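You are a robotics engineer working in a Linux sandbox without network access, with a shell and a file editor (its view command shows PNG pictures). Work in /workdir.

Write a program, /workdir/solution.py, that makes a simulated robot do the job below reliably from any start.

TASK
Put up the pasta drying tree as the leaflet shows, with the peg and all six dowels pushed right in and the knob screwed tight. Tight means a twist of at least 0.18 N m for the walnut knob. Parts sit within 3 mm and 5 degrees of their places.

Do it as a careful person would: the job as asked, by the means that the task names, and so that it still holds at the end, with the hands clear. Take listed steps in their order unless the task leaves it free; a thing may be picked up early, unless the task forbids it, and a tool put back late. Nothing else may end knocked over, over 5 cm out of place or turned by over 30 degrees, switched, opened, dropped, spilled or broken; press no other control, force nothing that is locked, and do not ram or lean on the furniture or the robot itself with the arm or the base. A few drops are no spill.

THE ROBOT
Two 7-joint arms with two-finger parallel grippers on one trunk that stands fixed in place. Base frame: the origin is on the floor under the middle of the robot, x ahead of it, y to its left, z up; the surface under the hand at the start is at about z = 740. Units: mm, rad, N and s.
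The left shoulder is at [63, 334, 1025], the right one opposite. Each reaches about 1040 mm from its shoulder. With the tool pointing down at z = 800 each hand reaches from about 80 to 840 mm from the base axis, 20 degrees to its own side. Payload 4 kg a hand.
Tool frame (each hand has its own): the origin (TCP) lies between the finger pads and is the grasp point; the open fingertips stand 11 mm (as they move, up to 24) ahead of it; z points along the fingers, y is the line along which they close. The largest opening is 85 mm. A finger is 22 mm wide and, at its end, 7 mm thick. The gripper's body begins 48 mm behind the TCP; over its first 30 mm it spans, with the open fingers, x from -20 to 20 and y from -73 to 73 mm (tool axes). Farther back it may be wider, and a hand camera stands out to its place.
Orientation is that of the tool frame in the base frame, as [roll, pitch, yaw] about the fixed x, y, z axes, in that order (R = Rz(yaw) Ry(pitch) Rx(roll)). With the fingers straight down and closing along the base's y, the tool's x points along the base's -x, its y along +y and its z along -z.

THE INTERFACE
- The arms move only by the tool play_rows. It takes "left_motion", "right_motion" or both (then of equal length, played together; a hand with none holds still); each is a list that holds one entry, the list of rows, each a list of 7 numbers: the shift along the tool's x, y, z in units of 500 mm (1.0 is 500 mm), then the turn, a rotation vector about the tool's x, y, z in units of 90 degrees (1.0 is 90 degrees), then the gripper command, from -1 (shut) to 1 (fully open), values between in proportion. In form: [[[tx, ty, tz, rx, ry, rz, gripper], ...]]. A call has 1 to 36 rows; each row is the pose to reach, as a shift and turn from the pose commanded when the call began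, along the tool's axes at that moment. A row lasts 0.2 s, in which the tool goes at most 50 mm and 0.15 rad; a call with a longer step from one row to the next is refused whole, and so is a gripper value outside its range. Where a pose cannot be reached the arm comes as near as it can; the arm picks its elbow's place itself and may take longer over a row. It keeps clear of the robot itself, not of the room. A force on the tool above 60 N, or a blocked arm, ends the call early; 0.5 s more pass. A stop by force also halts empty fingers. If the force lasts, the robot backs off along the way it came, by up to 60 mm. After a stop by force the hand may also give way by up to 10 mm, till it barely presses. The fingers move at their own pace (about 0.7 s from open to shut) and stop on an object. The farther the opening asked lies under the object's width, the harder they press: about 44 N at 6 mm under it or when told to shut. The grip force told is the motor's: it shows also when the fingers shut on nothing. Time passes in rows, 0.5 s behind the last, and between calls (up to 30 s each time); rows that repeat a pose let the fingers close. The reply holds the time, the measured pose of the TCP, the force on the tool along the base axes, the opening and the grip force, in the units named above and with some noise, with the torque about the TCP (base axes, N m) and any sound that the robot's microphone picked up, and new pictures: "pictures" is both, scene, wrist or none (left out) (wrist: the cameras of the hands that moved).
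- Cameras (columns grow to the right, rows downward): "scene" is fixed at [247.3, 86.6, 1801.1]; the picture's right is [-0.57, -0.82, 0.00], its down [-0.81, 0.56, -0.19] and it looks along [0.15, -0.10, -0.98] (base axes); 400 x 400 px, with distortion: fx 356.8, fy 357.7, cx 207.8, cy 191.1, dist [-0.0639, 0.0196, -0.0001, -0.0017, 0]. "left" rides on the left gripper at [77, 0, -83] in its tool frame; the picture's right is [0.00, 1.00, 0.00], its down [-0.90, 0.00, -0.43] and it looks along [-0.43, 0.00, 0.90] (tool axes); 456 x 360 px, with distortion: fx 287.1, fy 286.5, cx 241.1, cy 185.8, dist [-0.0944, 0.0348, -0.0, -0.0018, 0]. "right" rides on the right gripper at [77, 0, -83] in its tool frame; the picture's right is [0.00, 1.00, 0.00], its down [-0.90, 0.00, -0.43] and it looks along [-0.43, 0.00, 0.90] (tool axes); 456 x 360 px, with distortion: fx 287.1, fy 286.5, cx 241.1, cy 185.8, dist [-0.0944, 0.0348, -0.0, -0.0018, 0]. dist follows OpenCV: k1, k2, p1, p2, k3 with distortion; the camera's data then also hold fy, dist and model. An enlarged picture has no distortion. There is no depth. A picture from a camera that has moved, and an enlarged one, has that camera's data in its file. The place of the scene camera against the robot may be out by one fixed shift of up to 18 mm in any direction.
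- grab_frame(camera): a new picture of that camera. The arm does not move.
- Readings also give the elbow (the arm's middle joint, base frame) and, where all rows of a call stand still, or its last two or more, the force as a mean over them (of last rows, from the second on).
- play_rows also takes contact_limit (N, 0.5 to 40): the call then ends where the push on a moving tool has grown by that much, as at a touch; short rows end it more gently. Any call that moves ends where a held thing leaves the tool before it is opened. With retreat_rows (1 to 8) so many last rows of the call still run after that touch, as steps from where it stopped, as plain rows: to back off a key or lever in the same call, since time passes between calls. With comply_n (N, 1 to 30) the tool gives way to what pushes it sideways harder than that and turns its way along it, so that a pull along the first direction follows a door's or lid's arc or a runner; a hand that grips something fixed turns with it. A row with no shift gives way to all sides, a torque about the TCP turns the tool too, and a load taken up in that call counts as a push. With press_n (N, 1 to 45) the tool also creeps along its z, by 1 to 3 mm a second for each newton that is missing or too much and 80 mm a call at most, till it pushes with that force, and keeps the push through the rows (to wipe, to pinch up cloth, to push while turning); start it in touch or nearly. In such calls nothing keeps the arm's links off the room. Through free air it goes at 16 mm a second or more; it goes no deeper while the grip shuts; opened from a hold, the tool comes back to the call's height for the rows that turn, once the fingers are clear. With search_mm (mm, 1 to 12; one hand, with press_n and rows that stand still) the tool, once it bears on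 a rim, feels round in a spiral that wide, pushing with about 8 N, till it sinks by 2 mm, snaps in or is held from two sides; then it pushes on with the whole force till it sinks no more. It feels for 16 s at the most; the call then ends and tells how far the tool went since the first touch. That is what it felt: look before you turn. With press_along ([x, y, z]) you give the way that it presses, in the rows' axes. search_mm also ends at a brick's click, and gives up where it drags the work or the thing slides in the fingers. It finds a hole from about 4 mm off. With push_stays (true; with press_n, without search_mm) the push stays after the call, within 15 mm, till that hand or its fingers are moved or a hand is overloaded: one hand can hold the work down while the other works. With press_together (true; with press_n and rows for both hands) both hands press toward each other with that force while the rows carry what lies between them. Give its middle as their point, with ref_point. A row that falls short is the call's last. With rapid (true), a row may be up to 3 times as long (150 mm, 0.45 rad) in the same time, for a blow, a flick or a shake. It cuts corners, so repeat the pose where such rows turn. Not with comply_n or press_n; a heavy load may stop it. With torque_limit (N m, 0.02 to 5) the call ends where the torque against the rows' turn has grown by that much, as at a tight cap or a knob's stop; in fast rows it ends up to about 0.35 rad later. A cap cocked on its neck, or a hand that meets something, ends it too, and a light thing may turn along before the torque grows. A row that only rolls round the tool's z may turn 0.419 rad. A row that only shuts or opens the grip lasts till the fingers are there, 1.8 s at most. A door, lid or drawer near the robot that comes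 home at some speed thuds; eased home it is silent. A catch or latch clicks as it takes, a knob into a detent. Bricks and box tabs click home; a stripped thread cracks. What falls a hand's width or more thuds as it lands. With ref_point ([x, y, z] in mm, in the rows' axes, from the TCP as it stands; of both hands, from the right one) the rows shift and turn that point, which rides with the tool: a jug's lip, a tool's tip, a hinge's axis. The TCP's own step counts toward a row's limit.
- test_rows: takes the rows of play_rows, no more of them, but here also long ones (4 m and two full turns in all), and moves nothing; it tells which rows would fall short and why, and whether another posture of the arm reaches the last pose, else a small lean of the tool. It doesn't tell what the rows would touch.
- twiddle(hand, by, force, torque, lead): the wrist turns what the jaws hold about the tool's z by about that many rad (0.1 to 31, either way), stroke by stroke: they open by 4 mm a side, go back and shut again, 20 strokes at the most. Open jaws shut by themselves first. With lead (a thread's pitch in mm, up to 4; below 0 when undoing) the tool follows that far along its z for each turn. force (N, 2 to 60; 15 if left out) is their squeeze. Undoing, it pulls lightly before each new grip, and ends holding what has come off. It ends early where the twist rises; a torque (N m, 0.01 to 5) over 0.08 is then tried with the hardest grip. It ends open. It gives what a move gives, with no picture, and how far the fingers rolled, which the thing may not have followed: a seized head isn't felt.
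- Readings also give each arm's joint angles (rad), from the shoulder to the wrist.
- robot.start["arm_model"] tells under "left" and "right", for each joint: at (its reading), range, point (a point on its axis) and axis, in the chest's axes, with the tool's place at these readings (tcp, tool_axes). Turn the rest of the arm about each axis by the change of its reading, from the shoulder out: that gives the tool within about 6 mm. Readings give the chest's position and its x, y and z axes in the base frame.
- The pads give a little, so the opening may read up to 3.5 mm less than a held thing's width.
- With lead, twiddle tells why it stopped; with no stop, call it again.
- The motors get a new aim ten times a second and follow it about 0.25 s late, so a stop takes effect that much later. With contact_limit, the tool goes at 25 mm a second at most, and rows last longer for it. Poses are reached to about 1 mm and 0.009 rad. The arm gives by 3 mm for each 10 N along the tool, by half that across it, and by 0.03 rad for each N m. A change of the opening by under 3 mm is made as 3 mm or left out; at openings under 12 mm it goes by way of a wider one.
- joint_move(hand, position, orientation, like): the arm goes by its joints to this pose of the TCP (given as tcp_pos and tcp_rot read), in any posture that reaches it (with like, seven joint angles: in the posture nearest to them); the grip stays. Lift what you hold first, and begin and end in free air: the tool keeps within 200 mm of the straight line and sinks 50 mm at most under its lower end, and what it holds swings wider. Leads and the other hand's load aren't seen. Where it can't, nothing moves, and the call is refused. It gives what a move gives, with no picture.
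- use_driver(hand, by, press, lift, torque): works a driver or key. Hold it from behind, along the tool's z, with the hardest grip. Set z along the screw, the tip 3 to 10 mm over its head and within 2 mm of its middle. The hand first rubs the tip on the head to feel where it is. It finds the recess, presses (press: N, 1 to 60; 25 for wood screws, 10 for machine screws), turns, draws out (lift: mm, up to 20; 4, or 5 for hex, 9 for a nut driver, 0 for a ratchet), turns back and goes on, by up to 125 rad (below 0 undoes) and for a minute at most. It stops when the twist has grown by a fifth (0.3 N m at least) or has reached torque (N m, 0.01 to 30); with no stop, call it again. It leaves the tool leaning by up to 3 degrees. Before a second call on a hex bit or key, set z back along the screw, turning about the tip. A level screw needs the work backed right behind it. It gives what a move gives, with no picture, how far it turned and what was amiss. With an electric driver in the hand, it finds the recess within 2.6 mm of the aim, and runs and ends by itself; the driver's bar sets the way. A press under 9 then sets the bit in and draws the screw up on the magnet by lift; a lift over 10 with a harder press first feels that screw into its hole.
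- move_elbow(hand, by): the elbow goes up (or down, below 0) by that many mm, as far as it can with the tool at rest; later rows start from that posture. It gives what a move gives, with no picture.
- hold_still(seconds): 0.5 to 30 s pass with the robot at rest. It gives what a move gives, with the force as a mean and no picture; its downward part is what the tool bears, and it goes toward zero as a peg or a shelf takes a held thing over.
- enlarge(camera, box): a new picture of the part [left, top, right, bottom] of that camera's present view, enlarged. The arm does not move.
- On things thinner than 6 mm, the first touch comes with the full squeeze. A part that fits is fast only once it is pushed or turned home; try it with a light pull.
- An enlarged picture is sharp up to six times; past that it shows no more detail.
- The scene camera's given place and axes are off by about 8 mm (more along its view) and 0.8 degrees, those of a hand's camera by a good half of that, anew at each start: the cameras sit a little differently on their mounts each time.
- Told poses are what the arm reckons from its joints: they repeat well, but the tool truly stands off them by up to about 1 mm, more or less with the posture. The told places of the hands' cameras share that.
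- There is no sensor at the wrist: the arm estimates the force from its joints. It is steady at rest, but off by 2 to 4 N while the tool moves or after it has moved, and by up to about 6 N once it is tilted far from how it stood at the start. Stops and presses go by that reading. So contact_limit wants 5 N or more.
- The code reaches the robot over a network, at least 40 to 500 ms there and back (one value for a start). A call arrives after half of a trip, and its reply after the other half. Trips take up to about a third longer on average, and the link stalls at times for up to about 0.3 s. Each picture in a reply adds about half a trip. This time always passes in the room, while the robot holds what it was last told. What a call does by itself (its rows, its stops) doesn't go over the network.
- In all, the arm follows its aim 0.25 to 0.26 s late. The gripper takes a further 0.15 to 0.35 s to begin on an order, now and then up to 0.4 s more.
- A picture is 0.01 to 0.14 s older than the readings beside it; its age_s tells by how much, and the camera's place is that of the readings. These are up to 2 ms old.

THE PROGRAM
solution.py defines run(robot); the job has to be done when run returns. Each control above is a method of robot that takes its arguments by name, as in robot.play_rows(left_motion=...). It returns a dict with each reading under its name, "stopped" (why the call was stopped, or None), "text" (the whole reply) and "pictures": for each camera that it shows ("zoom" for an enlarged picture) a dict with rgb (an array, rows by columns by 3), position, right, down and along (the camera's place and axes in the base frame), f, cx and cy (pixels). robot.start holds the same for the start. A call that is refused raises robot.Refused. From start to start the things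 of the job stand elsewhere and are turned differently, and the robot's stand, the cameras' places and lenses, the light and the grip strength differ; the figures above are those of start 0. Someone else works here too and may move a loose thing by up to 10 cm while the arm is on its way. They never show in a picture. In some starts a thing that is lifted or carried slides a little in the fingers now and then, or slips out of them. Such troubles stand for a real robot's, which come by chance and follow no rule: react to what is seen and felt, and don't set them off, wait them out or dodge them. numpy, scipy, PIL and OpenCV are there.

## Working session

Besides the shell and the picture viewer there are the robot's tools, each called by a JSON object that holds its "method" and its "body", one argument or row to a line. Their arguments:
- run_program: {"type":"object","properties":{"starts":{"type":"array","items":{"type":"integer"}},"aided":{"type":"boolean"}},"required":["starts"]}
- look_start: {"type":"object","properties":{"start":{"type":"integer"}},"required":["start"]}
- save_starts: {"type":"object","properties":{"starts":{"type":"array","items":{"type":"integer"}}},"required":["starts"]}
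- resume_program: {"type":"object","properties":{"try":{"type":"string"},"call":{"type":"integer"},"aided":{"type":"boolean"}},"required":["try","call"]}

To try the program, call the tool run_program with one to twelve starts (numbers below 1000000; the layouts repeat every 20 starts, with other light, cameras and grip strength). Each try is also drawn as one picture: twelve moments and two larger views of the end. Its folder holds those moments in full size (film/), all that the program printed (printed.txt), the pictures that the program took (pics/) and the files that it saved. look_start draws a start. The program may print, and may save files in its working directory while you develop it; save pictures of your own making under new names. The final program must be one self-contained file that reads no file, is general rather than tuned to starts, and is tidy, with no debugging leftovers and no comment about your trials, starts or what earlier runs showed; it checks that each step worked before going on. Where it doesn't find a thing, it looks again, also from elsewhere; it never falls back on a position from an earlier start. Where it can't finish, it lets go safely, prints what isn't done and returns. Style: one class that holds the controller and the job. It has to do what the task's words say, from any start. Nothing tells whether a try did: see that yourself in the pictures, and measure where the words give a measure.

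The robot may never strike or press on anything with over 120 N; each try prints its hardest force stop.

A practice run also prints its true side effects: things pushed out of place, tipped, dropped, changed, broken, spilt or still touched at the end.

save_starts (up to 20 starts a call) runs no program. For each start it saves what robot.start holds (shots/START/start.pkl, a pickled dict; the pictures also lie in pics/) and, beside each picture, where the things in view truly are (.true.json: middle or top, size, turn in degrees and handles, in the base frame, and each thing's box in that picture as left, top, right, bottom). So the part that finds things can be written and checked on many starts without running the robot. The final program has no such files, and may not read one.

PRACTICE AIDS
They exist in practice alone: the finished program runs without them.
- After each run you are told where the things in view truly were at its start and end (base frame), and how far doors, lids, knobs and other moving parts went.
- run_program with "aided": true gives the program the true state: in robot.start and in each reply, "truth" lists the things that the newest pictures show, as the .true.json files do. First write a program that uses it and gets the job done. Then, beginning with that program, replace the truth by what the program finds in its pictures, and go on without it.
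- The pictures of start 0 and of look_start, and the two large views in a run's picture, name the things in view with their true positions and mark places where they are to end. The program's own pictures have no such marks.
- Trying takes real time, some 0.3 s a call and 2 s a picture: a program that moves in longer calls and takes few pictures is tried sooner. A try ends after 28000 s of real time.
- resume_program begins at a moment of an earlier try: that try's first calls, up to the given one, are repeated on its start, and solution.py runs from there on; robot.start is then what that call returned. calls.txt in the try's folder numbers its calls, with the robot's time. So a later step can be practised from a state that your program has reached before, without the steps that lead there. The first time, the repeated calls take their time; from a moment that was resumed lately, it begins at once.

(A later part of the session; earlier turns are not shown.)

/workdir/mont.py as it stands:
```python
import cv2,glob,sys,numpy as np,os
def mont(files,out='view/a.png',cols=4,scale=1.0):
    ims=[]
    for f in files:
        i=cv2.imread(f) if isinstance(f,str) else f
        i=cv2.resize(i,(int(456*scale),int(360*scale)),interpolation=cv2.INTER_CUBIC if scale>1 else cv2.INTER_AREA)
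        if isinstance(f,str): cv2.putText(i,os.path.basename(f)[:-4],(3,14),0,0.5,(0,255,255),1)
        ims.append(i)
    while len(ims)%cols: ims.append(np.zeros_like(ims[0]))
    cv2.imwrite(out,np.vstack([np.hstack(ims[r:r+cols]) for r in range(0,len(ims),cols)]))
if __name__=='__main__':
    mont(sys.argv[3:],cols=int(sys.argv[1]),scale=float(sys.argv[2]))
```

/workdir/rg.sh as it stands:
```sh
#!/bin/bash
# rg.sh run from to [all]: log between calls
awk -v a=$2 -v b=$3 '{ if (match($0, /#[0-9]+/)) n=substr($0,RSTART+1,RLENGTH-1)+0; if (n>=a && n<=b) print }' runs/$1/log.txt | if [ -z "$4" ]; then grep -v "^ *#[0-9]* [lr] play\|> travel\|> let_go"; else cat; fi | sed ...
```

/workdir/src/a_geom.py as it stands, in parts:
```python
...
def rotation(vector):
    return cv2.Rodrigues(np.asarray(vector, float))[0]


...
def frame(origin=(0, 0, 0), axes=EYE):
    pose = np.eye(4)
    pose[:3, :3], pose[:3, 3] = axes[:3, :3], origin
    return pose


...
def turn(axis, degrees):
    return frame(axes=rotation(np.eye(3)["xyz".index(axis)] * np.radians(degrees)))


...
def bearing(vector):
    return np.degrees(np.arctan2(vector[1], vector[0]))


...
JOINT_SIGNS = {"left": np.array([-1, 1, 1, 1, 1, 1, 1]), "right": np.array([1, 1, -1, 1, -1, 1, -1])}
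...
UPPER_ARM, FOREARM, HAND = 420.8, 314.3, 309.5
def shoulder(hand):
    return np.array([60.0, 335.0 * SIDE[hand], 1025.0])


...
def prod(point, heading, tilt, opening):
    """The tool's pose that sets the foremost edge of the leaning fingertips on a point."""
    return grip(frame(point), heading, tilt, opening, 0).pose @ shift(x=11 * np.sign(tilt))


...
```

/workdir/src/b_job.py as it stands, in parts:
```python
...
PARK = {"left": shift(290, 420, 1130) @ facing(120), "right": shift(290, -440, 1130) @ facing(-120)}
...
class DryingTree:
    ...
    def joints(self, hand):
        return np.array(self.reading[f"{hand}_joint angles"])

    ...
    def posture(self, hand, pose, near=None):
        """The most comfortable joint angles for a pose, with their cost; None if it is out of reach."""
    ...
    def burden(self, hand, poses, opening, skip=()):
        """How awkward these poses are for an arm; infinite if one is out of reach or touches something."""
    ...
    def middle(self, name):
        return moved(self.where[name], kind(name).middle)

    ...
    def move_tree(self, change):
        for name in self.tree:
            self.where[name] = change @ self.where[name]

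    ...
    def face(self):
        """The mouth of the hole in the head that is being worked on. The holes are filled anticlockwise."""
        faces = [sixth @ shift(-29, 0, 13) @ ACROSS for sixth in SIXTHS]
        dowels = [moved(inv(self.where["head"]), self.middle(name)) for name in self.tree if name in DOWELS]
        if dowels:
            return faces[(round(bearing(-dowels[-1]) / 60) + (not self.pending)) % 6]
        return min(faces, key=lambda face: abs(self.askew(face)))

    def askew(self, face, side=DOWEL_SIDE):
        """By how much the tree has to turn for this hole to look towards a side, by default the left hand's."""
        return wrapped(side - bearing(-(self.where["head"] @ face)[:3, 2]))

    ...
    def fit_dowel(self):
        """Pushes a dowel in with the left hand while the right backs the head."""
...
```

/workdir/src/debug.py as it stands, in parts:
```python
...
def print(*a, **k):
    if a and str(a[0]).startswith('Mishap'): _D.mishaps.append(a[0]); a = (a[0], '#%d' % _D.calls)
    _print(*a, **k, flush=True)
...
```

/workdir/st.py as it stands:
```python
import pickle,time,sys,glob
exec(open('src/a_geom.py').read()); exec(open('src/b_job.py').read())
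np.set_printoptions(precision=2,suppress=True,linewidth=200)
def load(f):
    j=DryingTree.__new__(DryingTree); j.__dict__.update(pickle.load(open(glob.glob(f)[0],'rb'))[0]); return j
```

```bash
cd /workdir && python3 mont.py 2 1.4 runs/040_start33/o090.jpg runs/040_start45/o095.jpg; grep -n "post" runs/040_start45/log.txt | grep "fit #" | cut -c1-150 | head -30;  grep -n "post" runs/040_start33/log.txt | grep "fit #" | cut -c1-150 | head -30
```

```text
91:      fit #83 post True score 0.89 at [ 507.1 -325.1  751.4] moved [ 6.  -4.   0.4] rot [0.  0.  0.4]
92:      fit #83 post True score 0.90 at [ 507.1 -325.2  751.7] moved [-0.  -0.1  0.3] rot [0. 0. 0.]
95:      fit #87 post True score 0.91 at [ 507.3 -325.5  751.6] moved [ 0.1 -0.2 -0.2] rot [-0.  0.  0.]
102:      fit #95 post True score 0.46 at [498.6 -39.6 928.5] moved [-0.7  0.8 -1. ] rot [0.2 0.2 0. ]
103:      fit #95 post False score 0.51 at [498.6 -39.6 928.5] moved [0. 0. 0.] rot [ 0.  0. -0.]
186:      fit #172 post True score 0.89 at [ 508.4 -324.7  750.8] moved [-0.7  0.1  0.8] rot [0.  0.  0.1]
187:      fit #172 post True score 0.91 at [ 508.4 -325.2  751.5] moved [ 0.  -0.5  0.7] rot [ 0.  0. -0.]
190:      fit #176 post True score 0.92 at [ 508.8 -325.7  751.6] moved [ 0.3 -0.5  0.1] rot [-0.   0.1  0.1]
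198:      fit #185 post True score 0.82 at [500.  -39.7 930.6] moved [0.4 0.2 0. ] rot [-0.1  0.  -0.1]
203:    fit #190 post True score 0.53 at [500.3 -40.  880.9] moved [-0.1  0.1  0.1] rot [0.1 0.1 0.1]
204:    fit #190 post True score 0.77 at [500.8 -40.9 876.8] moved [-0.8  1.6 -4. ] rot [1.2 0.6 0.1]
275:      fit #249 post True score 0.67 at [499.3 -38.2 880.3] moved [-0.4  0.1  0.2] rot [-0.2 -0.2 -0.2]
281:    fit #254 post True score 0.63 at [499.7 -37.9 880. ] moved [ 0.5  0.3 -0.2] rot [ 0.   0.1 -0.4]
86:      fit #78 post True score 0.91 at [ 570.4 -152.5  751.3] moved [-7.6 -5.   0.3] rot [-0.   0.  -0.6]
87:      fit #78 post True score 0.92 at [ 570.4 -153.   751.7] moved [-0.  -0.5  0.5] rot [ 0.  0. -0.]
90:      fit #82 post True score 0.92 at [ 570.3 -153.4  751.7] moved [-0.3 -0.4 -0.1] rot [-0.   0.   0.1]
97:      fit #90 post True score 0.45 at [454.8  81.1 929.5] moved [-0.7  0.9 -0.7] rot [0.5 0.3 0. ]
98:      fit #90 post False score 0.46 at [454.8  81.1 929.5] moved [0. 0. 0.] rot [0. 0. 0.]
181:      fit #165 post True score 0.92 at [ 571.8 -153.2  751.5] moved [-0.4 -0.3  0.4] rot [ 0.  0. -0.]
182:      fit #165 post True score 0.93 at [ 571.8 -153.6  752. ] moved [-0.  -0.4  0.5] rot [ 0.  0. -0.]
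185:      fit #169 post True score 0.92 at [ 571.6 -153.8  751.8] moved [-0.1 -0.2 -0.3] rot [-0.  0.  0.]
193:      fit #178 post True score 0.83 at [455.   82.2 930. ] moved [ 0.6  0.8 -0.3] rot [-0.  -0.2  0.2]
198:    fit #183 post True score 0.75 at [456.   80.5 880.4] moved [ 0.3 -1.2 -0. ] rot [-0.6 -0.1  0. ]
270:      fit #241 post True score 0.78 at [455.1  81.4 880.2] moved [-0.3 -0.5  0.1] rot [-0.2  0.1 -0.5]
274:      fit #244 post True score 0.80 at [455.1  81.5 880. ] moved [ 0.   0.1 -0.2] rot [ 0.1 -0.  -0.1]
280:    fit #249 post True score 0.73 at [455.3  81.3 880.4] moved [ 0.1 -0.2  0.4] rot [ 0.1  0.1 -0.2]
```

View /workdir/view/a.png

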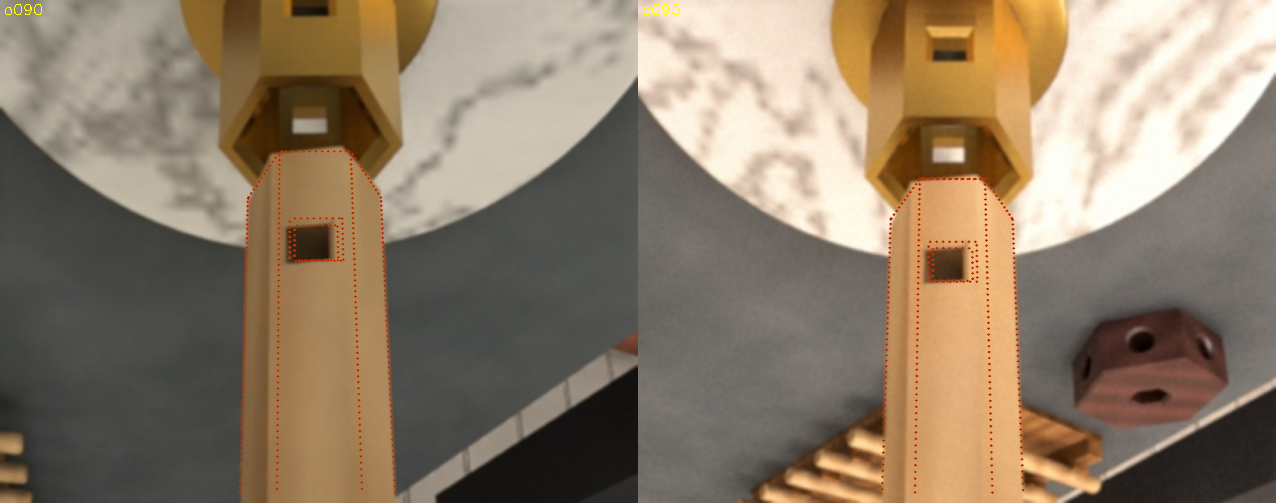

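```bash
cd /workdir && sed -n 82,92p runs/040_start33/calls.txt | cut -c1-330; echo; sed -n 87,97p runs/040_start45/calls.txt | cut -c1-330; echo; sed -n 168,180p runs/040_start33/calls.txt | cut -c1-330; for r in runs/040_start*; do echo $r $(grep -A12 "> bring(right, post" $r/log.txt | head -1) $(grep -m1 -B3 "> push_in(.., (6, 12, 18), 38.5)" $r/log.txt | grep -o "op [0-9./]*\|#[0-9]*$" | tr '\n' ' ') $(grep -m1 -A6 "> push_in(.., (6, 12, 18), 38.5)" $r/log.txt | grep -m1 -o "post [A-Za-z]* score [0-9.]*.*"); done | cut -c1-220
```

```text
82 232.3 s enlarge
83 234.0 s play_rows
84 235.2 s play_rows
85 241.2 s joint_move
86 247.1 s joint_move
87 248.2 s joint_move
88 249.2 s play_rows
89 250.4 s hold_still
90 250.6 s enlarge
91 256.1 s joint_move
92 261.9 s joint_move

87 263.0 s enlarge
88 264.8 s play_rows
89 266.0 s play_rows
90 272.2 s joint_move
91 278.1 s joint_move
92 279.2 s joint_move
93 280.2 s play_rows
94 281.3 s hold_still
95 281.4 s enlarge
96 286.4 s joint_move
97 292.2 s joint_move

168 489.1 s hold_still
169 489.3 s enlarge
170 490.6 s play_rows
171 492.2 s play_rows
172 493.5 s play_rows
173 499.4 s joint_move
174 505.3 s joint_move
175 506.5 s joint_move
176 507.5 s play_rows
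177 508.7 s hold_still
178 508.8 s enlarge
179 510.3 s play_rows
180 514.8 s play_rows
runs/040_start33 > bring(right, post, 10) #74 op 25.2/34 op 25.2/35 #84 #87 post True score 0.45 at [454.8 81.1 929.5] moved [-0.7 0.9 -0.7] rot [0.5 0.3 0. ]
runs/040_start35 > bring(right, post, 10) #74 op 25.2/33 op 25.2/33 #85 #87 post True score 0.88 at [424.7 -9. 928.7] moved [-0.5 -0. -0.1] rot [-0.3 -0.1 -0. ]
runs/040_start44 > bring(right, post, 10) #72 op 25.2/41 op 25.2/41 #82 #85 post True score 0.93 at [514.4 5.4 929.8] moved [-0.2 0. -0. ] rot [-0. 0.1 0.1]
runs/040_start45 > bring(right, post, 10) #79 op 25.2/44 op 25.2/45 #89 #92 post True score 0.46 at [498.6 -39.6 928.5] moved [-0.7 0.8 -1. ] rot [0.2 0.2 0. ]
runs/040_start46 > bring(right, post, 10) #173 op 25.2/32 op 25.2/32 #184 #187 post True score 0.78 at [483.5 -57.2 931.4] moved [-0.7 -0.8 0.4] rot [-0.2 0.1 0. ]
runs/040_start47 > bring(right, post, 10) #76 op 25.2/36 op 25.2/36 #87 #90 post True score 0.88 at [506.7 44.8 929.8] moved [ 0.4 0.2 -0.2] rot [-0.1 -0. 0.1]
runs/040_start48 > bring(right, post, 10) #72 op 25.3/34 op 25.3/34 #83 #86 post True score 0.92 at [460.2 -30.5 930.4] moved [-0.1 0.2 0.3] rot [0. 0.1 0. ]
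runs/040_start49 > bring(right, post, 10) #72 op 25.2/36 op 25.2/36 #82 #85 post True score 0.80 at [486.2 33.8 930.8] moved [0.1 0. 0.2] rot [-0.1 -0.1 0.1]
runs/040_start50 > bring(right, post, 10) #99 op 25.2/37 op 25.2/37 #109 #111 post True score 0.84 at [450.2 -73.2 930.9] moved [ 0.3 -0.3 0.5] rot [ 0. -0.1 0.1]
runs/040_start51 > bring(right, post, 10) #57 op 25.2/36 op 25.2/37 #67 #70 post True score 0.89 at [500. -39.8 930.4] moved [ 0. -0.2 0.3] rot [-0.1 0. 0. ]
runs/040_start52 > bring(right, post, 10) #68 op 25.2/29 op 25.2/29 #78 #81 post True score 0.86 at [413.6 -72.5 930.8] moved [0.4 0. 0.3] rot [-0.1 -0.1 0. ]
runs/040_start53 > bring(right, post, 10) #74 op 25.3/30 op 25.3/30 #85 #88 post True score 0.87 at [455.2 80. 931.2] moved [-0.1 -0.1 0.3] rot [-0.1 0. 0.1]
```

```bash
cd /workdir && W=170 ./rg.sh 040_start49 404 520 | grep -v "^#\|seen\|> search\|> study\|> survey" | head -60; echo -----;  W=170 ./rg.sh 040_start53 260 340 | grep -v "^#\|seen\|> search\|> study\|> survey" | head -40
```

```text
!! the hands were stopped: the arm was blocked; the commanded pose is now the measured one
Mishap: the hands were stopped: the arm was blocked; the commanded pose is now the measured one. #404
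> take_stock() #404
> free_hands() #404
> find_tree() #412
settled #434 dowel 2 score 0.94 at [493.2 282.7 760.1] axis [0.99 0.11 0.  ]
settled #434 dowel 2 score 0.95 at [489.3 316.7 759.9] axis [0.99 0.11 0.01]
settled #434 dowel 2 score 0.96 at [485.5 350.8 759.6] axis [0.99 0.11 0.  ]
settled #445 dowel 4 score 0.95 at [481.6 384.4 760.6] axis [0.99 0.11 0.  ]
settled #445 dowel 4 score 0.96 at [477.8 418.2 760.7] axis [0.99 0.11 0.  ]
> fit_dowel() #449
> turn_tree([-14.5 -25.1  13. ]) #449
> brace([-14.5 -25.1  13. ]) #449
fit #452 head True score 0.87 at [474.7  39.6 969.3] moved [ 1.  -0.4  0.3] rot [ 0.1  0.1 -0.1]
> finish_dowel() #455
fit #458 head True score 0.81 at [475.4  39.8 969.1] moved [ 0.7  0.2 -0.1] rot [-0.   0.  -0.1]
fit #458 dowel 1 True score 0.87 at [461.4 125.7 968.8] moved [ 0.2 -2.7 -0.6] rot [-0.6 -0.1  0.3]
depth dowel 1 17.0
> push_by_end(..) #458
> dowel_end(..) #458
fit #464 dowel 1 True score 0.94 at [461.5 123.8 967.8] moved [ 0.1 -1.9 -1. ] rot [-1.  -0.2 -0.1]
squeeze 7 span 235.5 L [447.2 216.4 983.8] R [484.9 -16.1 979.1] FL [-0.2  6.9 -3.4] FR [-3.1 -6.8 -1.7]
depth dowel 1 18.9
> squeeze_in(.., 18.869574353333626, 21, 45) #469
squeeze 21 span 235.0 L [449.2 216.8 983. ] R [486.6 -15.2 979.4] FL [-3.8 21.9  0.4] FR [ -2.5 -19.9   0.4]
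squeeze 25 span 235.0 L [447.9 216.5 984. ] R [486.1 -15.4 979.4] FL [-2.7 26.  -0.4] FR [ -1.1 -24.7   1. ]
squeeze 29 span 234.8 L [448.2 216.3 983.8] R [485.7 -15.5 979.4] FL [-4.5 29.9  1.9] FR [ -0.4 -27.8   1.4]
squeeze 33 span 234.7 L [447.4 215.7 983.6] R [485.3 -15.9 979.3] FL [-4.4 34.2 -0.4] FR [ -0.1 -31.2   2.1]
squeeze 1 span 236.3 L [446.4 217.2 983.6] R [484.  -16.1 979.1] FL [1.4 1.1 0.2] FR [-1.9 -0.7 -4.4]
fit #480 head True score 0.80 at [475.5  40.1 969.1] moved [ 0.   0.3 -0. ] rot [-0. -0.  0.]
fit #480 dowel 1 True score 0.85 at [461.2 124.  968.8] moved [-0.3 -0.   1. ] rot [1.  0.2 0.6]
depth dowel 1 18.9
> fit_dowel() #483
> turn_tree([ 14.5 -25.1  13. ]) #483
fit #488 head True score 0.79 at [474.9  40.2 969.4] moved [-0.5  0.1  0.3] rot [ 0.  -0.1 -0. ]
> hold_tree(right, [474.9  40.2 995.6], 58) #488
> brace([ 14.5 -25.1  13. ]) #494
fit #499 head True score 0.84 at [474.4  41.1 969.4] moved [0.2 0.3 0. ] rot [0.1 0.1 0.1]
> start_dowel(dowel 2) #502
> bring(left, dowel 2, 8) #502
> pick(left, dowel 2, .., ..) #502
fit #506 dowel 2 True score 0.95 at [493.1 283.  760.1] moved [-0.1  0.4  0. ] rot [-0.  0. -0.]
fit #506 dowel 2 True score 0.96 at [493.1 283.  760.1] moved [-0.  0.  0.] rot [-0.  0.  0.]
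fit #510 dowel 2 True score 0.84 at [492.6 282.6 760.2] moved [-0.6 -0.3  0.1] rot [-0.  0. -0.]
> line_up(..) #515
fit #518 dowel 2 True score 0.91 at [445.  149.8 970.3] moved [-0.6  0.5  1. ] rot [-0.3 -0.1 -0. ]
fit #518 head True score 0.84 at [474.6  41.1 969.1] moved [ 0.2  0.  -0.3] rot [-0.1 -0.  -0.1]
-----
!! the hands were stopped: the arm was blocked; the commanded pose is now the measured one
Mishap: the hands were stopped: the arm was blocked; the commanded pose is now the measured one. #260
> take_stock() #260
> free_hands() #260
> find_tree() #268
settled #293 dowel 1 score 0.89 at [552.2 375.9 760. ] axis [0.99 0.17 0.01]
settled #293 dowel 1 score 0.87 at [546.4 409.6 760.1] axis [0.99 0.17 0.01]
settled #304 dowel 4 score 0.85 at [540.2 443.1 760.2] axis [0.99 0.17 0.01]
settled #304 dowel 4 score 0.79 at [546.1 409.5 759.9] axis [0.98 0.17 0.01]
settled #304 dowel 4 score 0.88 at [534.3 476.7 760.1] axis [0.99 0.17 0.01]
settled #309 dowel 5 score 0.92 at [528.1 509.8 761.2] axis [0.99 0.17 0.01]
settled #309 dowel 5 score 0.91 at [533.8 476.3 761. ] axis [0.98 0.17 0.  ]
settled #309 dowel 5 score 0.89 at [539.7 442.8 760.8] axis [0.98 0.17 0.  ]
settled #309 dowel 5 score 0.81 at [545.5 409.3 760.8] axis [0.98 0.17 0.01]
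settled #309 dowel 5 score 0.80 at [551.4 375.8 760.8] axis [0.99 0.17 0.  ]
> fit_dowel() #319
> turn_tree([14.5 25.1 13. ]) #319
> brace([14.5 25.1 13. ]) #319
fit #322 head True score 0.85 at [444.8  72.4 968.8] moved [ 0.2 -0.  -0.2] rot [ 0.1  0.1 -0.8]
> finish_dowel() #325
fit #328 head True score 0.77 at [443.7  72.  969. ] moved [-1.1 -0.4  0.1] rot [-0.1 -0.1 -0.2]
fit #328 dowel 2 True score 0.91 at [433.5 156.1 968.6] moved [ 0.4 -0.8 -0.2] rot [-0.2 -0.  -0.2]
depth dowel 2 19.3
> fit_dowel() #331
> turn_tree([-14.5  25.1  13. ]) #331
fit #336 head True score 0.80 at [444.8  72.4 968.9] moved [ 1.1  0.4 -0. ] rot [-0.  -0.1  0.1]
> hold_tree(right, [444.8  72.4 995.1], 58) #336
```

```bash
cd /workdir && W=170 ./rg.sh 040_start49 255 290 | grep -v "^#\|seen\|> search\|> study\|> survey" | head -40; W=170 ./rg.sh 040_start49 330 388 | grep -v "^#\|seen\|> search\|> study\|> survey" | head -60; cat fd.py | head -40
```

```text
fit #255 head True score 0.79 at [485.3  37.7 969.1] moved [-0.   0.7  0. ] rot [-0.1 -0.   0.7]
fit #255 dowel 1 True score 0.87 at [459.4 128.8 967.8] moved [-2.5  9.4 -1.3] rot [-1.1 -0.3 -0.2]
depth dowel 1 9.2
> push_by_end(..) #255
> dowel_end(..) #255
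fit #261 dowel 1 True score 0.95 at [459.3 128.8 968. ] moved [-0.1  0.1  0.2] rot [ 0.  0. -0.]
squeeze 7 span 217.1 L [437.2 205.5 983.8] R [496.8  -3.3 980.7] FL [ 1.1  0.  -1.8] FR [-0.5 -4.   1. ]
fit #271 head True score 0.45 at [483.2  45.5 968.9] moved [-2.2  7.8 -0.2] rot [-0.   0.1 -0.5]
fit #271 dowel 1 True score 0.72 at [458.2 136.6 967.4] moved [ 0.2 -0.3 -0.3] rot [-0.1 -0.   0. ]
depth dowel 1 9.5
> push_by_end(..) #271
> dowel_end(..) #271
fit #277 dowel 1 True score 0.94 at [458.7 135.7 960.8] moved [ 0.6 -0.8 -6.6] rot [-5.4 -1.5 -0.2]
squeeze 7 span 225.2 L [435.4 220.7 984.1] R [496.1   3.8 981.1] FL [ 2.4 -0.6  0.4] FR [-1.7 -3.2  0.5]
fit #287 head True score 0.44 at [482.1  51.2 968.9] moved [-1.1  5.7 -0. ] rot [-0.   0.  -0.2]
fit #287 dowel 1 True score 0.73 at [458.  142.7 967.4] moved [-0.   1.1  6.7] rot [ 5.5  1.5 -0.3]
depth dowel 1 9.4
> push_by_end(..) #287
> dowel_end(..) #287
settled #331 dowel 2 score 0.94 at [493.2 282.6 761.5] axis [ 0.99  0.11 -0.  ]
settled #331 dowel 2 score 0.95 at [489.5 316.4 761.6] axis [ 0.99  0.11 -0.  ]
settled #342 dowel 4 score 0.93 at [477.7 418.  761.3] axis [ 0.99  0.11 -0.  ]
settled #342 dowel 4 score 0.93 at [481.5 384.2 761.1] axis [ 0.99  0.11 -0.  ]
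settled #347 dowel 5 score 0.84 at [485.5 350.3 761.8] axis [ 0.99  0.11 -0.01]
settled #347 dowel 5 score 0.84 at [489.3 316.6 761.6] axis [ 0.99  0.11 -0.01]
settled #347 dowel 5 score 0.82 at [481.8 384.  762. ] axis [ 0.99  0.11 -0.  ]
> fit_dowel() #357
> turn_tree([-14.5 -25.1  13. ]) #357
> brace([-14.5 -25.1  13. ]) #357
fit #360 head True score 0.89 at [474.   39.4 969.4] moved [0.6 0.  0.4] rot [ 0.1  0.  -0.1]
> finish_dowel() #363
fit #366 head True score 0.81 at [474.4  39.9 969.3] moved [ 0.4  0.4 -0.1] rot [-0.1 -0.  -0.1]
fit #366 dowel 1 True score 0.84 at [461.6 131.6 968.1] moved [ 0.3 -2.5  7.5] rot [ 6.8  1.  -0.3]
depth dowel 1 11.3
> push_by_end(..) #366
> dowel_end(..) #366
fit #372 dowel 1 True score 0.93 at [461.4 132.6 964.2] moved [-0.3  1.  -3.9] rot [-3.1 -0.5 -0.1]
squeeze 7 span 245.4 L [449.3 226.3 983.9] R [484.  -16.6 979.3] FL [-0.2  8.3 -2.5] FR [-1.4 -6.6 -0.2]
depth dowel 1 10.1
> squeeze_in(.., 10.148616709462758, 21, 45) #377
squeeze 21 span 244.6 L [451.2 226.3 982.9] R [485.4 -15.9 979.2] FL [-3.5 21.4 -2.5] FR [ -1.1 -20.7   2.2]
squeeze 25 span 237.3 L [449.7 221.3 984.6] R [485.  -13.4 979.6] FL [-1.7 22.2 -2.4] FR [  0.3 -23.1   3.1]
squeeze 25 span 234.9 L [450.4 219.5 983.6] R [484.5 -12.9 979.7] FL [-2.7 25.7 -0.6] FR [  1.2 -23.8   2.6]
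squeeze 29 span 234.4 L [450.7 219.6 983.4] R [484.5 -12.3 980.1] FL [-3.4 28.9 -0.8] FR [  2.2 -28.5   3.6]
squeeze 1 span 236.2 L [449.2 221.6 984. ] R [482.5 -12.2 979.6] FL [ 3.1 -0.1  0. ] FR [-1.2 -1.2 -1.7]
fit #387 head True score 0.75 at [474.2  42.6 969.3] moved [-0.3  2.7  0. ] rot [-0.2 -0.   0. ]
fit #387 dowel 1 True score 0.87 at [460.7 131.3 968.8] moved [-0.4 -4.1  4.9] rot [3.9 0.6 1. ]
depth dowel 1 14.3
> push_by_end(..) #387
> dowel_end(..) #387
import re,sys,glob
for f in sorted(glob.glob(sys.argv[1]+'/log.txt')):
    out=[]; prev=''
    for l in open(f):
        t=l.strip()
        if t.startswith('> start_dowel'): out.append('|')
        if t.startswith('depth dowel') and prev.startswith('fit') and 'dowel' in prev: out.append(t.split()[-1])
        if t.startswith('squeeze ') and int(t.split()[1])>7: mx=t.split()[1]
        if t.startswith('squeeze 1 '): out.append('F'+mx)
        if t.startswith('Mishap'): out.append('!')
        prev=t
    print(f.split('/')[1][9:],' '.join(out))
```

```bash
cd /workdir && W=200 ./rg.sh 040_start49 243 287 all | cut -c1-190; python3 fd.py 'runs/040*'
```

```text
fit #243 dowel 1 True score 0.88 at [456.2 144.9 970.1] moved [0.9 0.4 0.2] rot [0.1 0.  0.3]
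fit #243 head True score 0.86 at [485.3  37.  969.1] moved [ 0.4  0.3 -0.4] rot [-0.1 -0.1 -0.2]
#244 l play [448.0, 174.1, 982.8] F[1.0, -0.8, -1.1] T[-0.05, 0.43, -0.05] op 10.1/36 
#245 l play [452.0, 157.9, 982.7] F[1.0, -0.4, -1.0] T[0.14, 0.35, -0.04] op 10.1/36 {'contact_limit': 6.0} TOUCH
#246 l play [453.2, 157.1, 982.8] F[-0.9, 7.9, -1.1] T[0.0, 0.46, -0.08] op 10.1/36 {'press_n': 7.0, 'press_together': 1.0, 'ref_point': [0.0, 0.0, 0.0]}
squeeze 7 span 181.5 L [453.2 157.1 982.8] R [501.3 -17.9 979.2] FL [-0.9  7.9 -1.1] FR [-0.5 -5.4 -0.2]
depth dowel 1 10.2
> squeeze_in(.., 10.170349483816153, 14, 21.599999999999998) #246
#247 l play [453.6, 157.2, 982.0] F[-4.2, 16.1, 1.3] T[0.03, 0.32, 0.01] op 10.1/36 {'press_n': 14.0, 'press_together': 1.0, 'ref_point': [0.0, 0.0, 0.0]}
squeeze 14 span 181.4 L [453.6 157.2 982. ] R [502.4 -17.5 979.2] FL [-4.2 16.1  1.3] FR [  0.  -12.4   1.3]
#248 l play [453.8, 156.7, 982.1] F[-4.0, 19.1, 0.0] T[0.16, 0.52, -0.11] op 10.1/35 {'press_n': 18.0, 'press_together': 1.0, 'ref_point': [0.0, 0.0, 0.0]}
squeeze 18 span 181.1 L [453.8 156.7 982.1] R [502.3 -17.8 979.3] FL [-4.  19.1  0. ] FR [  0.9 -15.7   1.8]
#249 l play [454.2, 154.2, 982.1] F[-4.6, 22.7, 0.3] T[0.22, 0.59, -0.04] op 10.1/36 {'press_n': 21.6, 'press_together': 1.0, 'ref_point': [0.0, 0.0, 0.0]}
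squeeze 22 span 178.3 L [454.2 154.2 982.1] R [501.8 -17.6 979.2] FL [-4.6 22.7  0.3] FR [  2.  -19.5   2.3]
#250 l play [454.0, 153.8, 982.6] F[-4.0, 22.4, -2.0] T[0.31, 0.61, -0.05] op 10.1/36 {'press_n': 21.6, 'press_together': 1.0, 'ref_point': [0.0, 0.0, 0.0]}
squeeze 22 span 177.9 L [454.  153.8 982.6] R [501.8 -17.6 979.2] FL [-4.  22.4 -2. ] FR [  2.1 -19.9   2.4]
#251 l play [452.7, 156.4, 981.8] F[2.1, 0.6, -3.6] T[0.41, 0.44, -0.05] op 10.1/36 {'press_n': 1.0, 'press_together': 1.0, 'ref_point': [0.0, 0.0, 0.0]}
squeeze 1 span 178.5 L [452.7 156.4 981.8] R [500.1 -15.7 979.6] FL [ 2.1  0.6 -3.6] FR [-1.7 -1.2 -1.1]
> let_go(left) #251
#252 l play [452.7, 154.5, 982.8] F[0.9, -1.0, -1.4] T[-0.07, 0.31, -0.07] op 26.8/0 
#253 l play [446.1, 180.8, 1018.6] F[0.2, -3.6, -1.8] T[0.31, 0.24, -0.05] op 26.8/0 
> finish_dowel() #253
fit #255 head True score 0.79 at [485.3  37.7 969.1] moved [-0.   0.7  0. ] rot [-0.1 -0.   0.7]
fit #255 dowel 1 True score 0.87 at [459.4 128.8 967.8] moved [-2.5  9.4 -1.3] rot [-1.1 -0.3 -0.2]
depth dowel 1 9.2
> push_by_end(..) #255
> dowel_end(..) #255
#256 l play [490.0, 193.5, 1018.4] F[-0.6, -1.2, -0.8] T[0.06, 0.1, 0.02] op 26.8/0 
#259 l play [402.3, 168.2, 1018.3] F[1.6, -1.6, -0.2] T[0.22, 0.42, -0.12] op 26.8/0 
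fit #261 dowel 1 True score 0.95 at [459.3 128.8 968. ] moved [-0.1  0.1  0.2] rot [ 0.  0. -0.]
#262 l play [402.6, 168.5, 1018.4] F[1.7, -1.3, 0.2] T[0.21, 0.44, -0.13] op 0.0/29 
> travel(left, [428.2 237.8 981.4]) #262
#265 l play [433.5, 222.0, 981.6] F[0.8, -1.2, -0.9] T[0.14, 0.27, -0.14] op 0.0/26 {'contact_limit': 6.0} TOUCH
#266 l play [437.2, 205.5, 983.8] F[1.1, 0.0, -1.8] T[-0.07, 0.28, -0.08] op 0.0/29 {'press_n': 7.0, 'press_together': 1.0, 'ref_point': [0.0, 0.0, 0.0]}
squeeze 7 span 217.1 L [437.2 205.5 983.8] R [496.8  -3.3 980.7] FL [ 1.1  0.  -1.8] FR [-0.5 -4.   1. ]
#267 l play [433.8, 220.1, 984.0] F[1.4, -2.5, -2.0] T[0.22, 0.19, -0.02] op 0.0/29 
#268 l play [433.1, 219.8, 983.7] F[2.0, -3.2, -0.4] T[0.48, 0.35, -0.08] op 25.9/0 
> travel(left, [ 443.6  182.7 1020.1]) #268
fit #271 head True score 0.45 at [483.2  45.5 968.9] moved [-2.2  7.8 -0.2] rot [-0.   0.1 -0.5]
fit #271 dowel 1 True score 0.72 at [458.2 136.6 967.4] moved [ 0.2 -0.3 -0.3] rot [-0.1 -0.   0. ]
depth dowel 1 9.5
> push_by_end(..) #271
> dowel_end(..) #271
#272 l play [487.0, 195.0, 1019.6] F[0.3, -0.7, -1.0] T[0.0, 0.2, -0.07] op 25.9/0 
#275 l play [400.7, 170.5, 1020.8] F[3.1, -1.7, -0.8] T[0.41, 0.54, -0.35] op 25.9/0 
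fit #277 dowel 1 True score 0.94 at [458.7 135.7 960.8] moved [ 0.6 -0.8 -6.6] rot [-5.4 -1.5 -0.2]
#278 l play [400.0, 170.1, 1020.9] F[2.5, -2.3, -1.3] T[0.3, 0.47, -0.25] op 0.0/29 
> travel(left, [429.  244.5 966.6]) #278
#281 l play [432.6, 231.5, 967.2] F[1.0, -0.2, -1.2] T[0.01, 0.34, -0.1] op 0.0/29 {'contact_limit': 6.0} TOUCH
#282 l play [435.4, 220.7, 984.1] F[2.4, -0.6, 0.4] T[0.13, 0.56, -0.26] op 0.0/29 {'press_n': 7.0, 'press_together': 1.0, 'ref_point': [0.0, 0.0, 0.0]}
squeeze 7 span 225.2 L [435.4 220.7 984.1] R [496.1   3.8 981.1] FL [ 2.4 -0.6  0.4] FR [-1.7 -3.2  0.5]
#283 l play [431.6, 234.2, 984.1] F[0.9, -3.6, -0.8] T[0.4, 0.21, 0.08] op 0.0/28 
#284 l play [431.9, 235.1, 984.3] F[2.3, -2.1, -0.6] T[0.3, 0.36, -0.06] op 25.9/0 
> travel(left, [ 442.9  190.9 1019.8]) #284
fit #287 head True score 0.44 at [482.1  51.2 968.9] moved [-1.1  5.7 -0. ] rot [-0.   0.  -0.2]
fit #287 dowel 1 True score 0.73 at [458.  142.7 967.4] moved [-0.   1.1  6.7] rot [ 5.5  1.5 -0.3]
depth dowel 1 9.4
> push_by_end(..) #287
> dowel_end(..) #287
33 ! ! | F21 19.0 | F21 6.5 F33 18.4 | F21 6.9 F29 18.3 | ! | F21 6.4 F37 19.0 | F18 18.8 | F21 19.4
35 | F20 11.7 F29 19.4 | F20 10.7 F29 18.8 | F20 7.8 F29 19.0 | F20 7.2 F29 19.5 | F20 7.4 F37 19.2 | F20 7.6 F29 19.1
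44 | F24 6.8 F33 19.1 | F24 19.4 | F24 15.2 F29 18.8 | F22 18.7 | F25 7.5 F33 19.6 | F25 19.6
45 ! | F27 19.2 | F27 19.2 | F27 14.1 F45 18.6 | F22 19.0 | F26 19.8 | F26 19.2
46 ! | F19 7.0 F33 19.1 | F19 9.5 F29 18.9 | F19 7.4 F29 18.6 | F19 6.8 F33 19.4 | F19 19.7 | F19 6.6 F33 19.2
47 | F22 18.9 | F22 7.6 F33 19.0 | F21 19.3 | F21 19.2 | F21 19.2 | F21 8.5 F33 19.1
48 | F20 18.7 F25 19.0 | F20 6.8 F45 19.0 | F20 19.5 | F20 7.0 F33 19.2 | F20 12.9 F25 19.0 | F20 16.7 F25 18.8
49 | F22 9.2 9.5 9.4 ! 11.3 F29 14.3 ! 17.0 F33 18.9 | F22 19.2 | F21 19.0 | F22 11.2 F29 20.1 | F22 7.0 F33 19.2 | F21 19.4
50 ! ! | F22 7.3 F29 18.8 | F22 19.6 | F18 19.4 | F22 19.0 | F22 6.9 F33 19.7 | F22 6.5 F33 18.6
51 | F22 19.0 | F22 7.9 F37 18.8 | F22 19.9 | F22 19.2 | F22 19.2 | F22 19.2
52 | F17 18.2 19.2 | F17 11.3 F25 18.5 | F17 7.1 F25 18.9 | F17 6.5 F29 18.7 | F17 19.5 | F17 6.6 F29 18.5
53 | F18 18.5 ! 19.3 | F18 6.8 F29 18.8 | F18 6.7 F33 18.7 | F18 19.5 | F18 7.3 F33 18.7 | F18 11.3 F25 18.9
```

```bash
cd /workdir; cat e10.py e12.py; cat pe.py; python3 pe.py 'runs/0[34]*' | tail -40
```

```text
def experiment(job):
    rng = np.random.default_rng(int(job.tool('left')[0, 3] * 10))
    plain = DryingTree.line_up
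    def line_up(self, joint):
        plain(self, joint)
        size = dict(post=4.5, peg=3.5, head=4, knob=0, dowel=3.2)[family(joint.name)]
        if size:
            a = rng.uniform(0, 6.28); e = self.hole(joint)[:3, :3] @ [size * np.cos(a), size * np.sin(a), 0]
            print('ERROR', joint.name, e); self.move_tree(frame(e)); self.glide(joint.hand, self.inserted(joint, -joint.standoff))
            joint.e = e
    DryingTree.line_up = line_up
    press = DryingTree.press
    def p(self, joint, force, **o):
        press(self, joint, force, **o)
        if o: print('SEARCHED', joint.name, self.reading['stopped'], (inv(self.hole(joint)) @ self.where[joint.name] @ kind(joint.name).lead)[:3, 3])
        if hasattr(joint, 'e'): self.move_tree(frame(-joint.e)); del joint.e
    DryingTree.press = p
    sq = DryingTree.squeeze_in
    def s(self, joint, *a):
        if hasattr(joint, 'e'): self.move_tree(frame(-joint.e)); del joint.e
        return sq(self, joint, *a)
    DryingTree.squeeze_in = s
    rem = DryingTree.remaining
    DryingTree.remaining = lambda self: [n for n in rem(self) if self.pending or len(self.tree) < 8]
    job.work()
_sqi = DryingTree.squeeze_in
def _weak(self, joint, depth, force, limit):
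    return _sqi(self, joint, depth, 9, 9) and False if limit < 40 else _sqi(self, joint, depth, force, limit)
DryingTree.squeeze_in = _weak
import re,sys,glob
for f in sorted(glob.glob(sys.argv[1]+'/log.txt')):
    L=[l.strip() for l in open(f)]
    for i,t in enumerate(L):
        if t.startswith('> push_by_end'):
            k=next((k for k in range(i,len(L)) if L[k].startswith('fit') and 'dowel' in L[k]),None)
            m=re.search(r'at \[ *([-\d.]+) +([-\d.]+) +([-\d.]+)',L[k]); z=float(m.group(3))
            if 'False' in L[k]: continue
            s=[]
            for t2 in L[k+1:k+60]:
                if t2.startswith('fit'): break
                if "'contact_limit': 6" in t2: s.append('T' if 'TOUCH' in t2 else 'miss'); s.append(re.search(r'([\d.]+)\] F',t2).group(1))
                if t2.startswith('squeeze '): m=re.search(r'squeeze (\d+) .* L \[.*?([\d.]+) *\] R \[.*?([\d.]+) *\] FL',t2); s.append(m.group(1)+':'+m.group(2)[1:]+('' if float(m.group(3))>977.5 else 'R!'))
            print(f.split('/')[1][9:],L[k].split()[1],z,' '.join(s))
35 #560 965.3 T 975.7 7:83. 21:83. 25:82.3 29:82.6 29:82.9 33:82.8 37:83. 1:83.7
35 #635 967.1 T 979.3 7:83.6 21:82.7 25:83.4 25:83.2 25:83.7 29:83.3 1:83.5
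44 #258 968.4 T 981.8 7:83.8 21:82.5 25:83.3 29:84.1 29:83.4 33:83.7 1:84.2
44 #393 970.2 T 985.8 7:84.1 21:83. 25:83.7 29:84. 1:84.2
44 #514 968.1 T 982.0 7:84.1 21:83.8 25:83.1 29:84.3 29:83.7 33:84. 1:84.6
45 #446 967.6 T 980.6 7:83.4 21:81.8 25:83.4 29:83.5 33:82.7 37:83.5 41:83.5 45:83.4 45:83.3R! 45:83.4R! 45:83.5R! 1:83.7
46 #366 967.5 T 980.2 7:82.6 21:81.6 25:83. 29:81.2 29:82.4 33:82.6 1:82.7
46 #438 966.5 T 979.7 7:83. 21:82.4 21:82.4 25:83.3 29:82.3 1:83.7
46 #509 966.0 T 977.4 7:82.6 21:81.4 25:82.8 25:82.5 29:82.5 1:83.4
46 #583 967.2 T 980.2 7:82.3 21:82.1 25:81.4 29:82.5 29:82.4 33:81.8 1:83.7
46 #705 967.7 T 980.9 7:82.9 21:80.8 25:83.5 25:83. 29:81.9 33:82. 1:83.2
47 #305 966.2 T 978.8 7:83. 21:82.5 25:82.8 25:83. 25:83. 29:82.8 33:82.7 1:82.8
47 #529 966.2 T 979.3 7:82.9 21:82.5 25:82.8 25:82.8 29:82.9 33:83. 1:84.
48 #256 969.6 T 983.9 7:83.3 21:82.9 25:82.9 1:83.3
48 #327 968.0 T 980.4 7:84.2 21:82.1 25:84.5 29:83.9 29:84.5 33:84. 37:84.1 41:84.2 45:83.3R! 45:83.4R! 1:84.4
48 #465 968.2 T 981.4 7:84.4 21:83.1 25:84.8 25:84.3 29:83.6 33:83.6 1:84.4
48 #542 969.1 T 983.2 7:83.5 21:82.3 25:83.1 1:83.5
48 #615 967.6 T 980.1 7:84. 21:83. 25:83.4 1:84.
49 #261 968.0 T 981.6 7:83.8
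49 #277 960.8 T 967.2 7:84.1
49 #293 960.1 T 964.4 7:84.1
49 #372 964.2 T 974.1 7:83.9 21:82.9 25:84.6 25:83.6 29:83.4 1:84.
49 #393 969.1 T 984.4 7:84.4 21:83.9 25:83.9 29:84.9 33:84.3 37:79.2
49 #464 967.8 T 981.4 7:83.8 21:83. 25:84. 29:83.8 33:83.6 1:83.6
49 #639 967.7 T 980.7 7:83.6 21:83.4 25:83.4 25:83.4 29:83.6 1:83.8
49 #711 967.8 T 980.7 7:83.8 21:83.2 25:83.5 29:84.5 33:83.2 1:84.
50 #338 967.3 T 980.2 7:83.7 21:83. 25:83.5 25:83.3 29:82.9 1:84.5
50 #562 967.2 T 979.6 7:83.9 21:82.5 25:83.1 29:83.7 29:84.4 33:83.4 1:84.4
50 #638 966.4 T 977.2 7:82.9 21:82.4 25:82. 25:82.9 29:82.9 29:82.7 33:82.4 1:83.8
51 #280 965.2 T 975.1 7:83.8 21:82.5 25:83. 29:84. 33:82.8 37:83.5 1:83.3
52 #316 969.1 T 983.5 7:84.2
52 #384 969.0 T 982.2 7:83.2 21:82. 21:83.1 25:82.4 1:84.1
52 #458 968.0 T 980.5 7:83.4 21:82.3 21:83.5 21:82.7 25:82.9 1:83.9
52 #533 968.0 T 980.8 7:84.2 21:83.3 21:84.2 21:83.7 25:83.5 29:84. 1:84.9
52 #654 968.3 T 981.7 7:83.9 21:82.9 25:83.5 25:83.7 29:83.2 1:84.7
53 #248 968.1 T 982.6 7:83.5 21:83.3 25:83.4 29:83.8 33:83.5 37:83.3R! 41:79.6
53 #384 966.8 T 980.1 7:83.5 21:83.6 25:82.8 25:83.9 25:83.3 29:84. 1:83.7
53 #458 967.6 T 981.0 7:83.2 21:82.8 25:83.5 29:83.3 29:82.8 29:83.4 33:83. 1:84.1
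53 #587 968.3 T 982.2 7:83.4 21:83.4 25:83.1 25:83.3 25:83.8 29:83. 33:83.8 1:83.9
53 #663 969.0 T 984.0 7:83.9 21:83.8 25:83.3 1:84.1
```

```bash
cd /workdir && grep -l "does not go right in" runs/0[34]*/log.txt; cat > t40.py <<'EOF'
from st import *
def torques(hand,q,F):
    angle, axes, points = q * JOINT_SIGNS[hand], np.eye(3), [shoulder(hand)]; ax=[]
    for k, length in enumerate((UPPER_ARM, FOREARM, HAND)):
        ax.append((axes[:,2],points[-1])); axes = axes @ rotation((0, 0, angle[2 * k]))
        ax.append((axes[:,1],points[-1])); axes = axes @ rotation((0, angle[2 * k + 1], 0))
        points.append(points[-1] + length * axes[:, 2])
    tip=points[3]+25*axes[:,2]
    return np.array([a@np.cross(tip-p,F) for a,p in ax])/1000
for s in (53,49,45,48,35,51,46,52,47,44,50):
    f=sorted(glob.glob(f'runs/040_start{s}/state_*fit_dowel.pkl'))[1]
    j=load(f); face=j.face(); 
    j.move_tree(frame(j.middle('foot'))@turn('z',j.askew(face))@frame(-j.middle('foot')))
    hole=j.where['head']@face; way=hole[:3,2]; end=hole[:3,3]-140*way
    j.reading=dict(j.reading); T=PARK['right']; j.reading['right_tcp_pos']=T[:3,3]; j.reading['right_tcp_rot']=Rotation.from_matrix(T[:3,:3]).as_euler('xyz'); j.reading['right_joint angles']=j.posture('right',T).joints
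    out=[]
    for t in (25,35,45,55,62):
        P=prod(end,bearing(-way),-t,0); p=j.posture('left',P)
        if not p: out.append(f'{t}: none'); continue
        tq=torques('left',p.joints,-way)
        out.append(f'{t}: b{j.burden("left",[frame(-15*way)@P],0,j.tree):.1f} q5 {p.joints[4]:.1f} q6 {p.joints[5]:.2f} t {abs(tq[4]):.2f} {abs(tq[5]):.2f}')
    print(s,j.middle('foot')[:2].round(),' | '.join(out))
EOF
python3 t40.py
```

```text
runs/034_start22/log.txt
runs/034_start31/log.txt
53 [445.  72.] 25: b0.1 q5 -0.1 q6 0.87 t 0.22 0.09 | 35: b0.1 q5 -0.3 q6 0.82 t 0.20 0.01 | 45: b0.2 q5 -0.6 q6 0.83 t 0.16 0.09 | 55: b0.3 q5 -0.7 q6 0.88 t 0.12 0.12 | 62: b0.3 q5 -0.8 q6 0.93 t 0.08 0.12
49 [473.  39.] 25: b0.1 q5 -0.1 q6 0.84 t 0.21 0.12 | 35: b0.1 q5 -0.3 q6 0.76 t 0.19 0.02 | 45: b0.1 q5 -0.6 q6 0.76 t 0.15 0.07 | 55: b0.2 q5 -0.8 q6 0.80 t 0.11 0.12 | 62: b0.3 q5 -1.0 q6 1.00 t 0.08 0.13
45 [496. -35.] 25: b0.1 q5 0.0 q6 0.78 t 0.17 0.18 | 35: b0.1 q5 -0.3 q6 0.65 t 0.16 0.08 | 45: b0.1 q5 -0.7 q6 0.60 t 0.13 0.04 | 55: b0.3 q5 -1.1 q6 0.80 t 0.10 0.13 | 62: b0.4 q5 -1.3 q6 0.88 t 0.07 0.13
48 [460. -29.] 25: b0.1 q5 0.0 q6 0.76 t 0.16 0.19 | 35: b0.1 q5 -0.3 q6 0.63 t 0.16 0.07 | 45: b0.3 q5 -0.7 q6 0.59 t 0.13 0.05 | 55: b0.6 q5 -1.1 q6 0.80 t 0.09 0.14 | 62: b0.8 q5 -1.3 q6 0.89 t 0.06 0.14
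35 [425.  -8.] 25: b0.1 q5 -0.0 q6 0.75 t 0.17 0.17 | 35: b0.3 q5 -0.3 q6 0.65 t 0.16 0.05 | 45: b0.6 q5 -0.7 q6 0.63 t 0.13 0.07 | 55: b1.0 q5 -1.1 q6 0.84 t 0.09 0.15 | 62: b1.3 q5 -1.2 q6 0.92 t 0.06 0.14
51 [498. -34.] 25: b0.1 q5 0.0 q6 0.78 t 0.17 0.18 | 35: b0.1 q5 -0.3 q6 0.65 t 0.16 0.08 | 45: b0.1 q5 -0.6 q6 0.61 t 0.13 0.04 | 55: b0.3 q5 -1.1 q6 0.80 t 0.10 0.13 | 62: b0.4 q5 -1.3 q6 0.89 t 0.07 0.13
46 [484. -53.] 25: b0.1 q5 0.0 q6 0.75 t 0.16 0.20 | 35: b0.1 q5 -0.3 q6 0.61 t 0.15 0.09 | 45: b0.2 q5 -0.7 q6 0.55 t 0.12 0.04 | 55: b0.4 q5 -1.1 q6 0.60 t 0.08 0.12 | 62: b0.6 q5 -1.3 q6 0.85 t 0.06 0.14
52 [413. -66.] 25: b0.1 q5 0.1 q6 0.69 t 0.13 0.23 | 35: b0.4 q5 -0.3 q6 0.52 t 0.13 0.11 | 45: b0.9 q5 -0.8 q6 0.47 t 0.11 0.05 | 55: b1.4 q5 -1.3 q6 0.56 t 0.07 0.15 | 62: none
47 [506.  49.] 25: b0.1 q5 -0.0 q6 0.87 t 0.22 0.11 | 35: b0.1 q5 -0.3 q6 0.80 t 0.20 0.02 | 45: b0.1 q5 -0.6 q6 0.79 t 0.16 0.07 | 55: b0.1 q5 -0.8 q6 0.83 t 0.12 0.11 | 62: b0.1 q5 -1.0 q6 1.03 t 0.08 0.12
44 [514.   7.] 25: b0.1 q5 -0.0 q6 0.84 t 0.20 0.15 | 35: b0.1 q5 -0.3 q6 0.74 t 0.18 0.05 | 45: b0.1 q5 -0.6 q6 0.71 t 0.15 0.05 | 55: b0.1 q5 -0.9 q6 0.75 t 0.11 0.11 | 62: b0.1 q5 -1.0 q6 0.81 t 0.08 0.12
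50 [448. -70.] 25: b0.1 q5 0.1 q6 0.71 t 0.13 0.22 | 35: b0.2 q5 -0.3 q6 0.55 t 0.13 0.11 | 45: b0.5 q5 -0.8 q6 0.48 t 0.11 0.04 | 55: b0.9 q5 -1.2 q6 0.55 t 0.07 0.14 | 62: b1.3 q5 -1.4 q6 0.83 t 0.05 0.14
```

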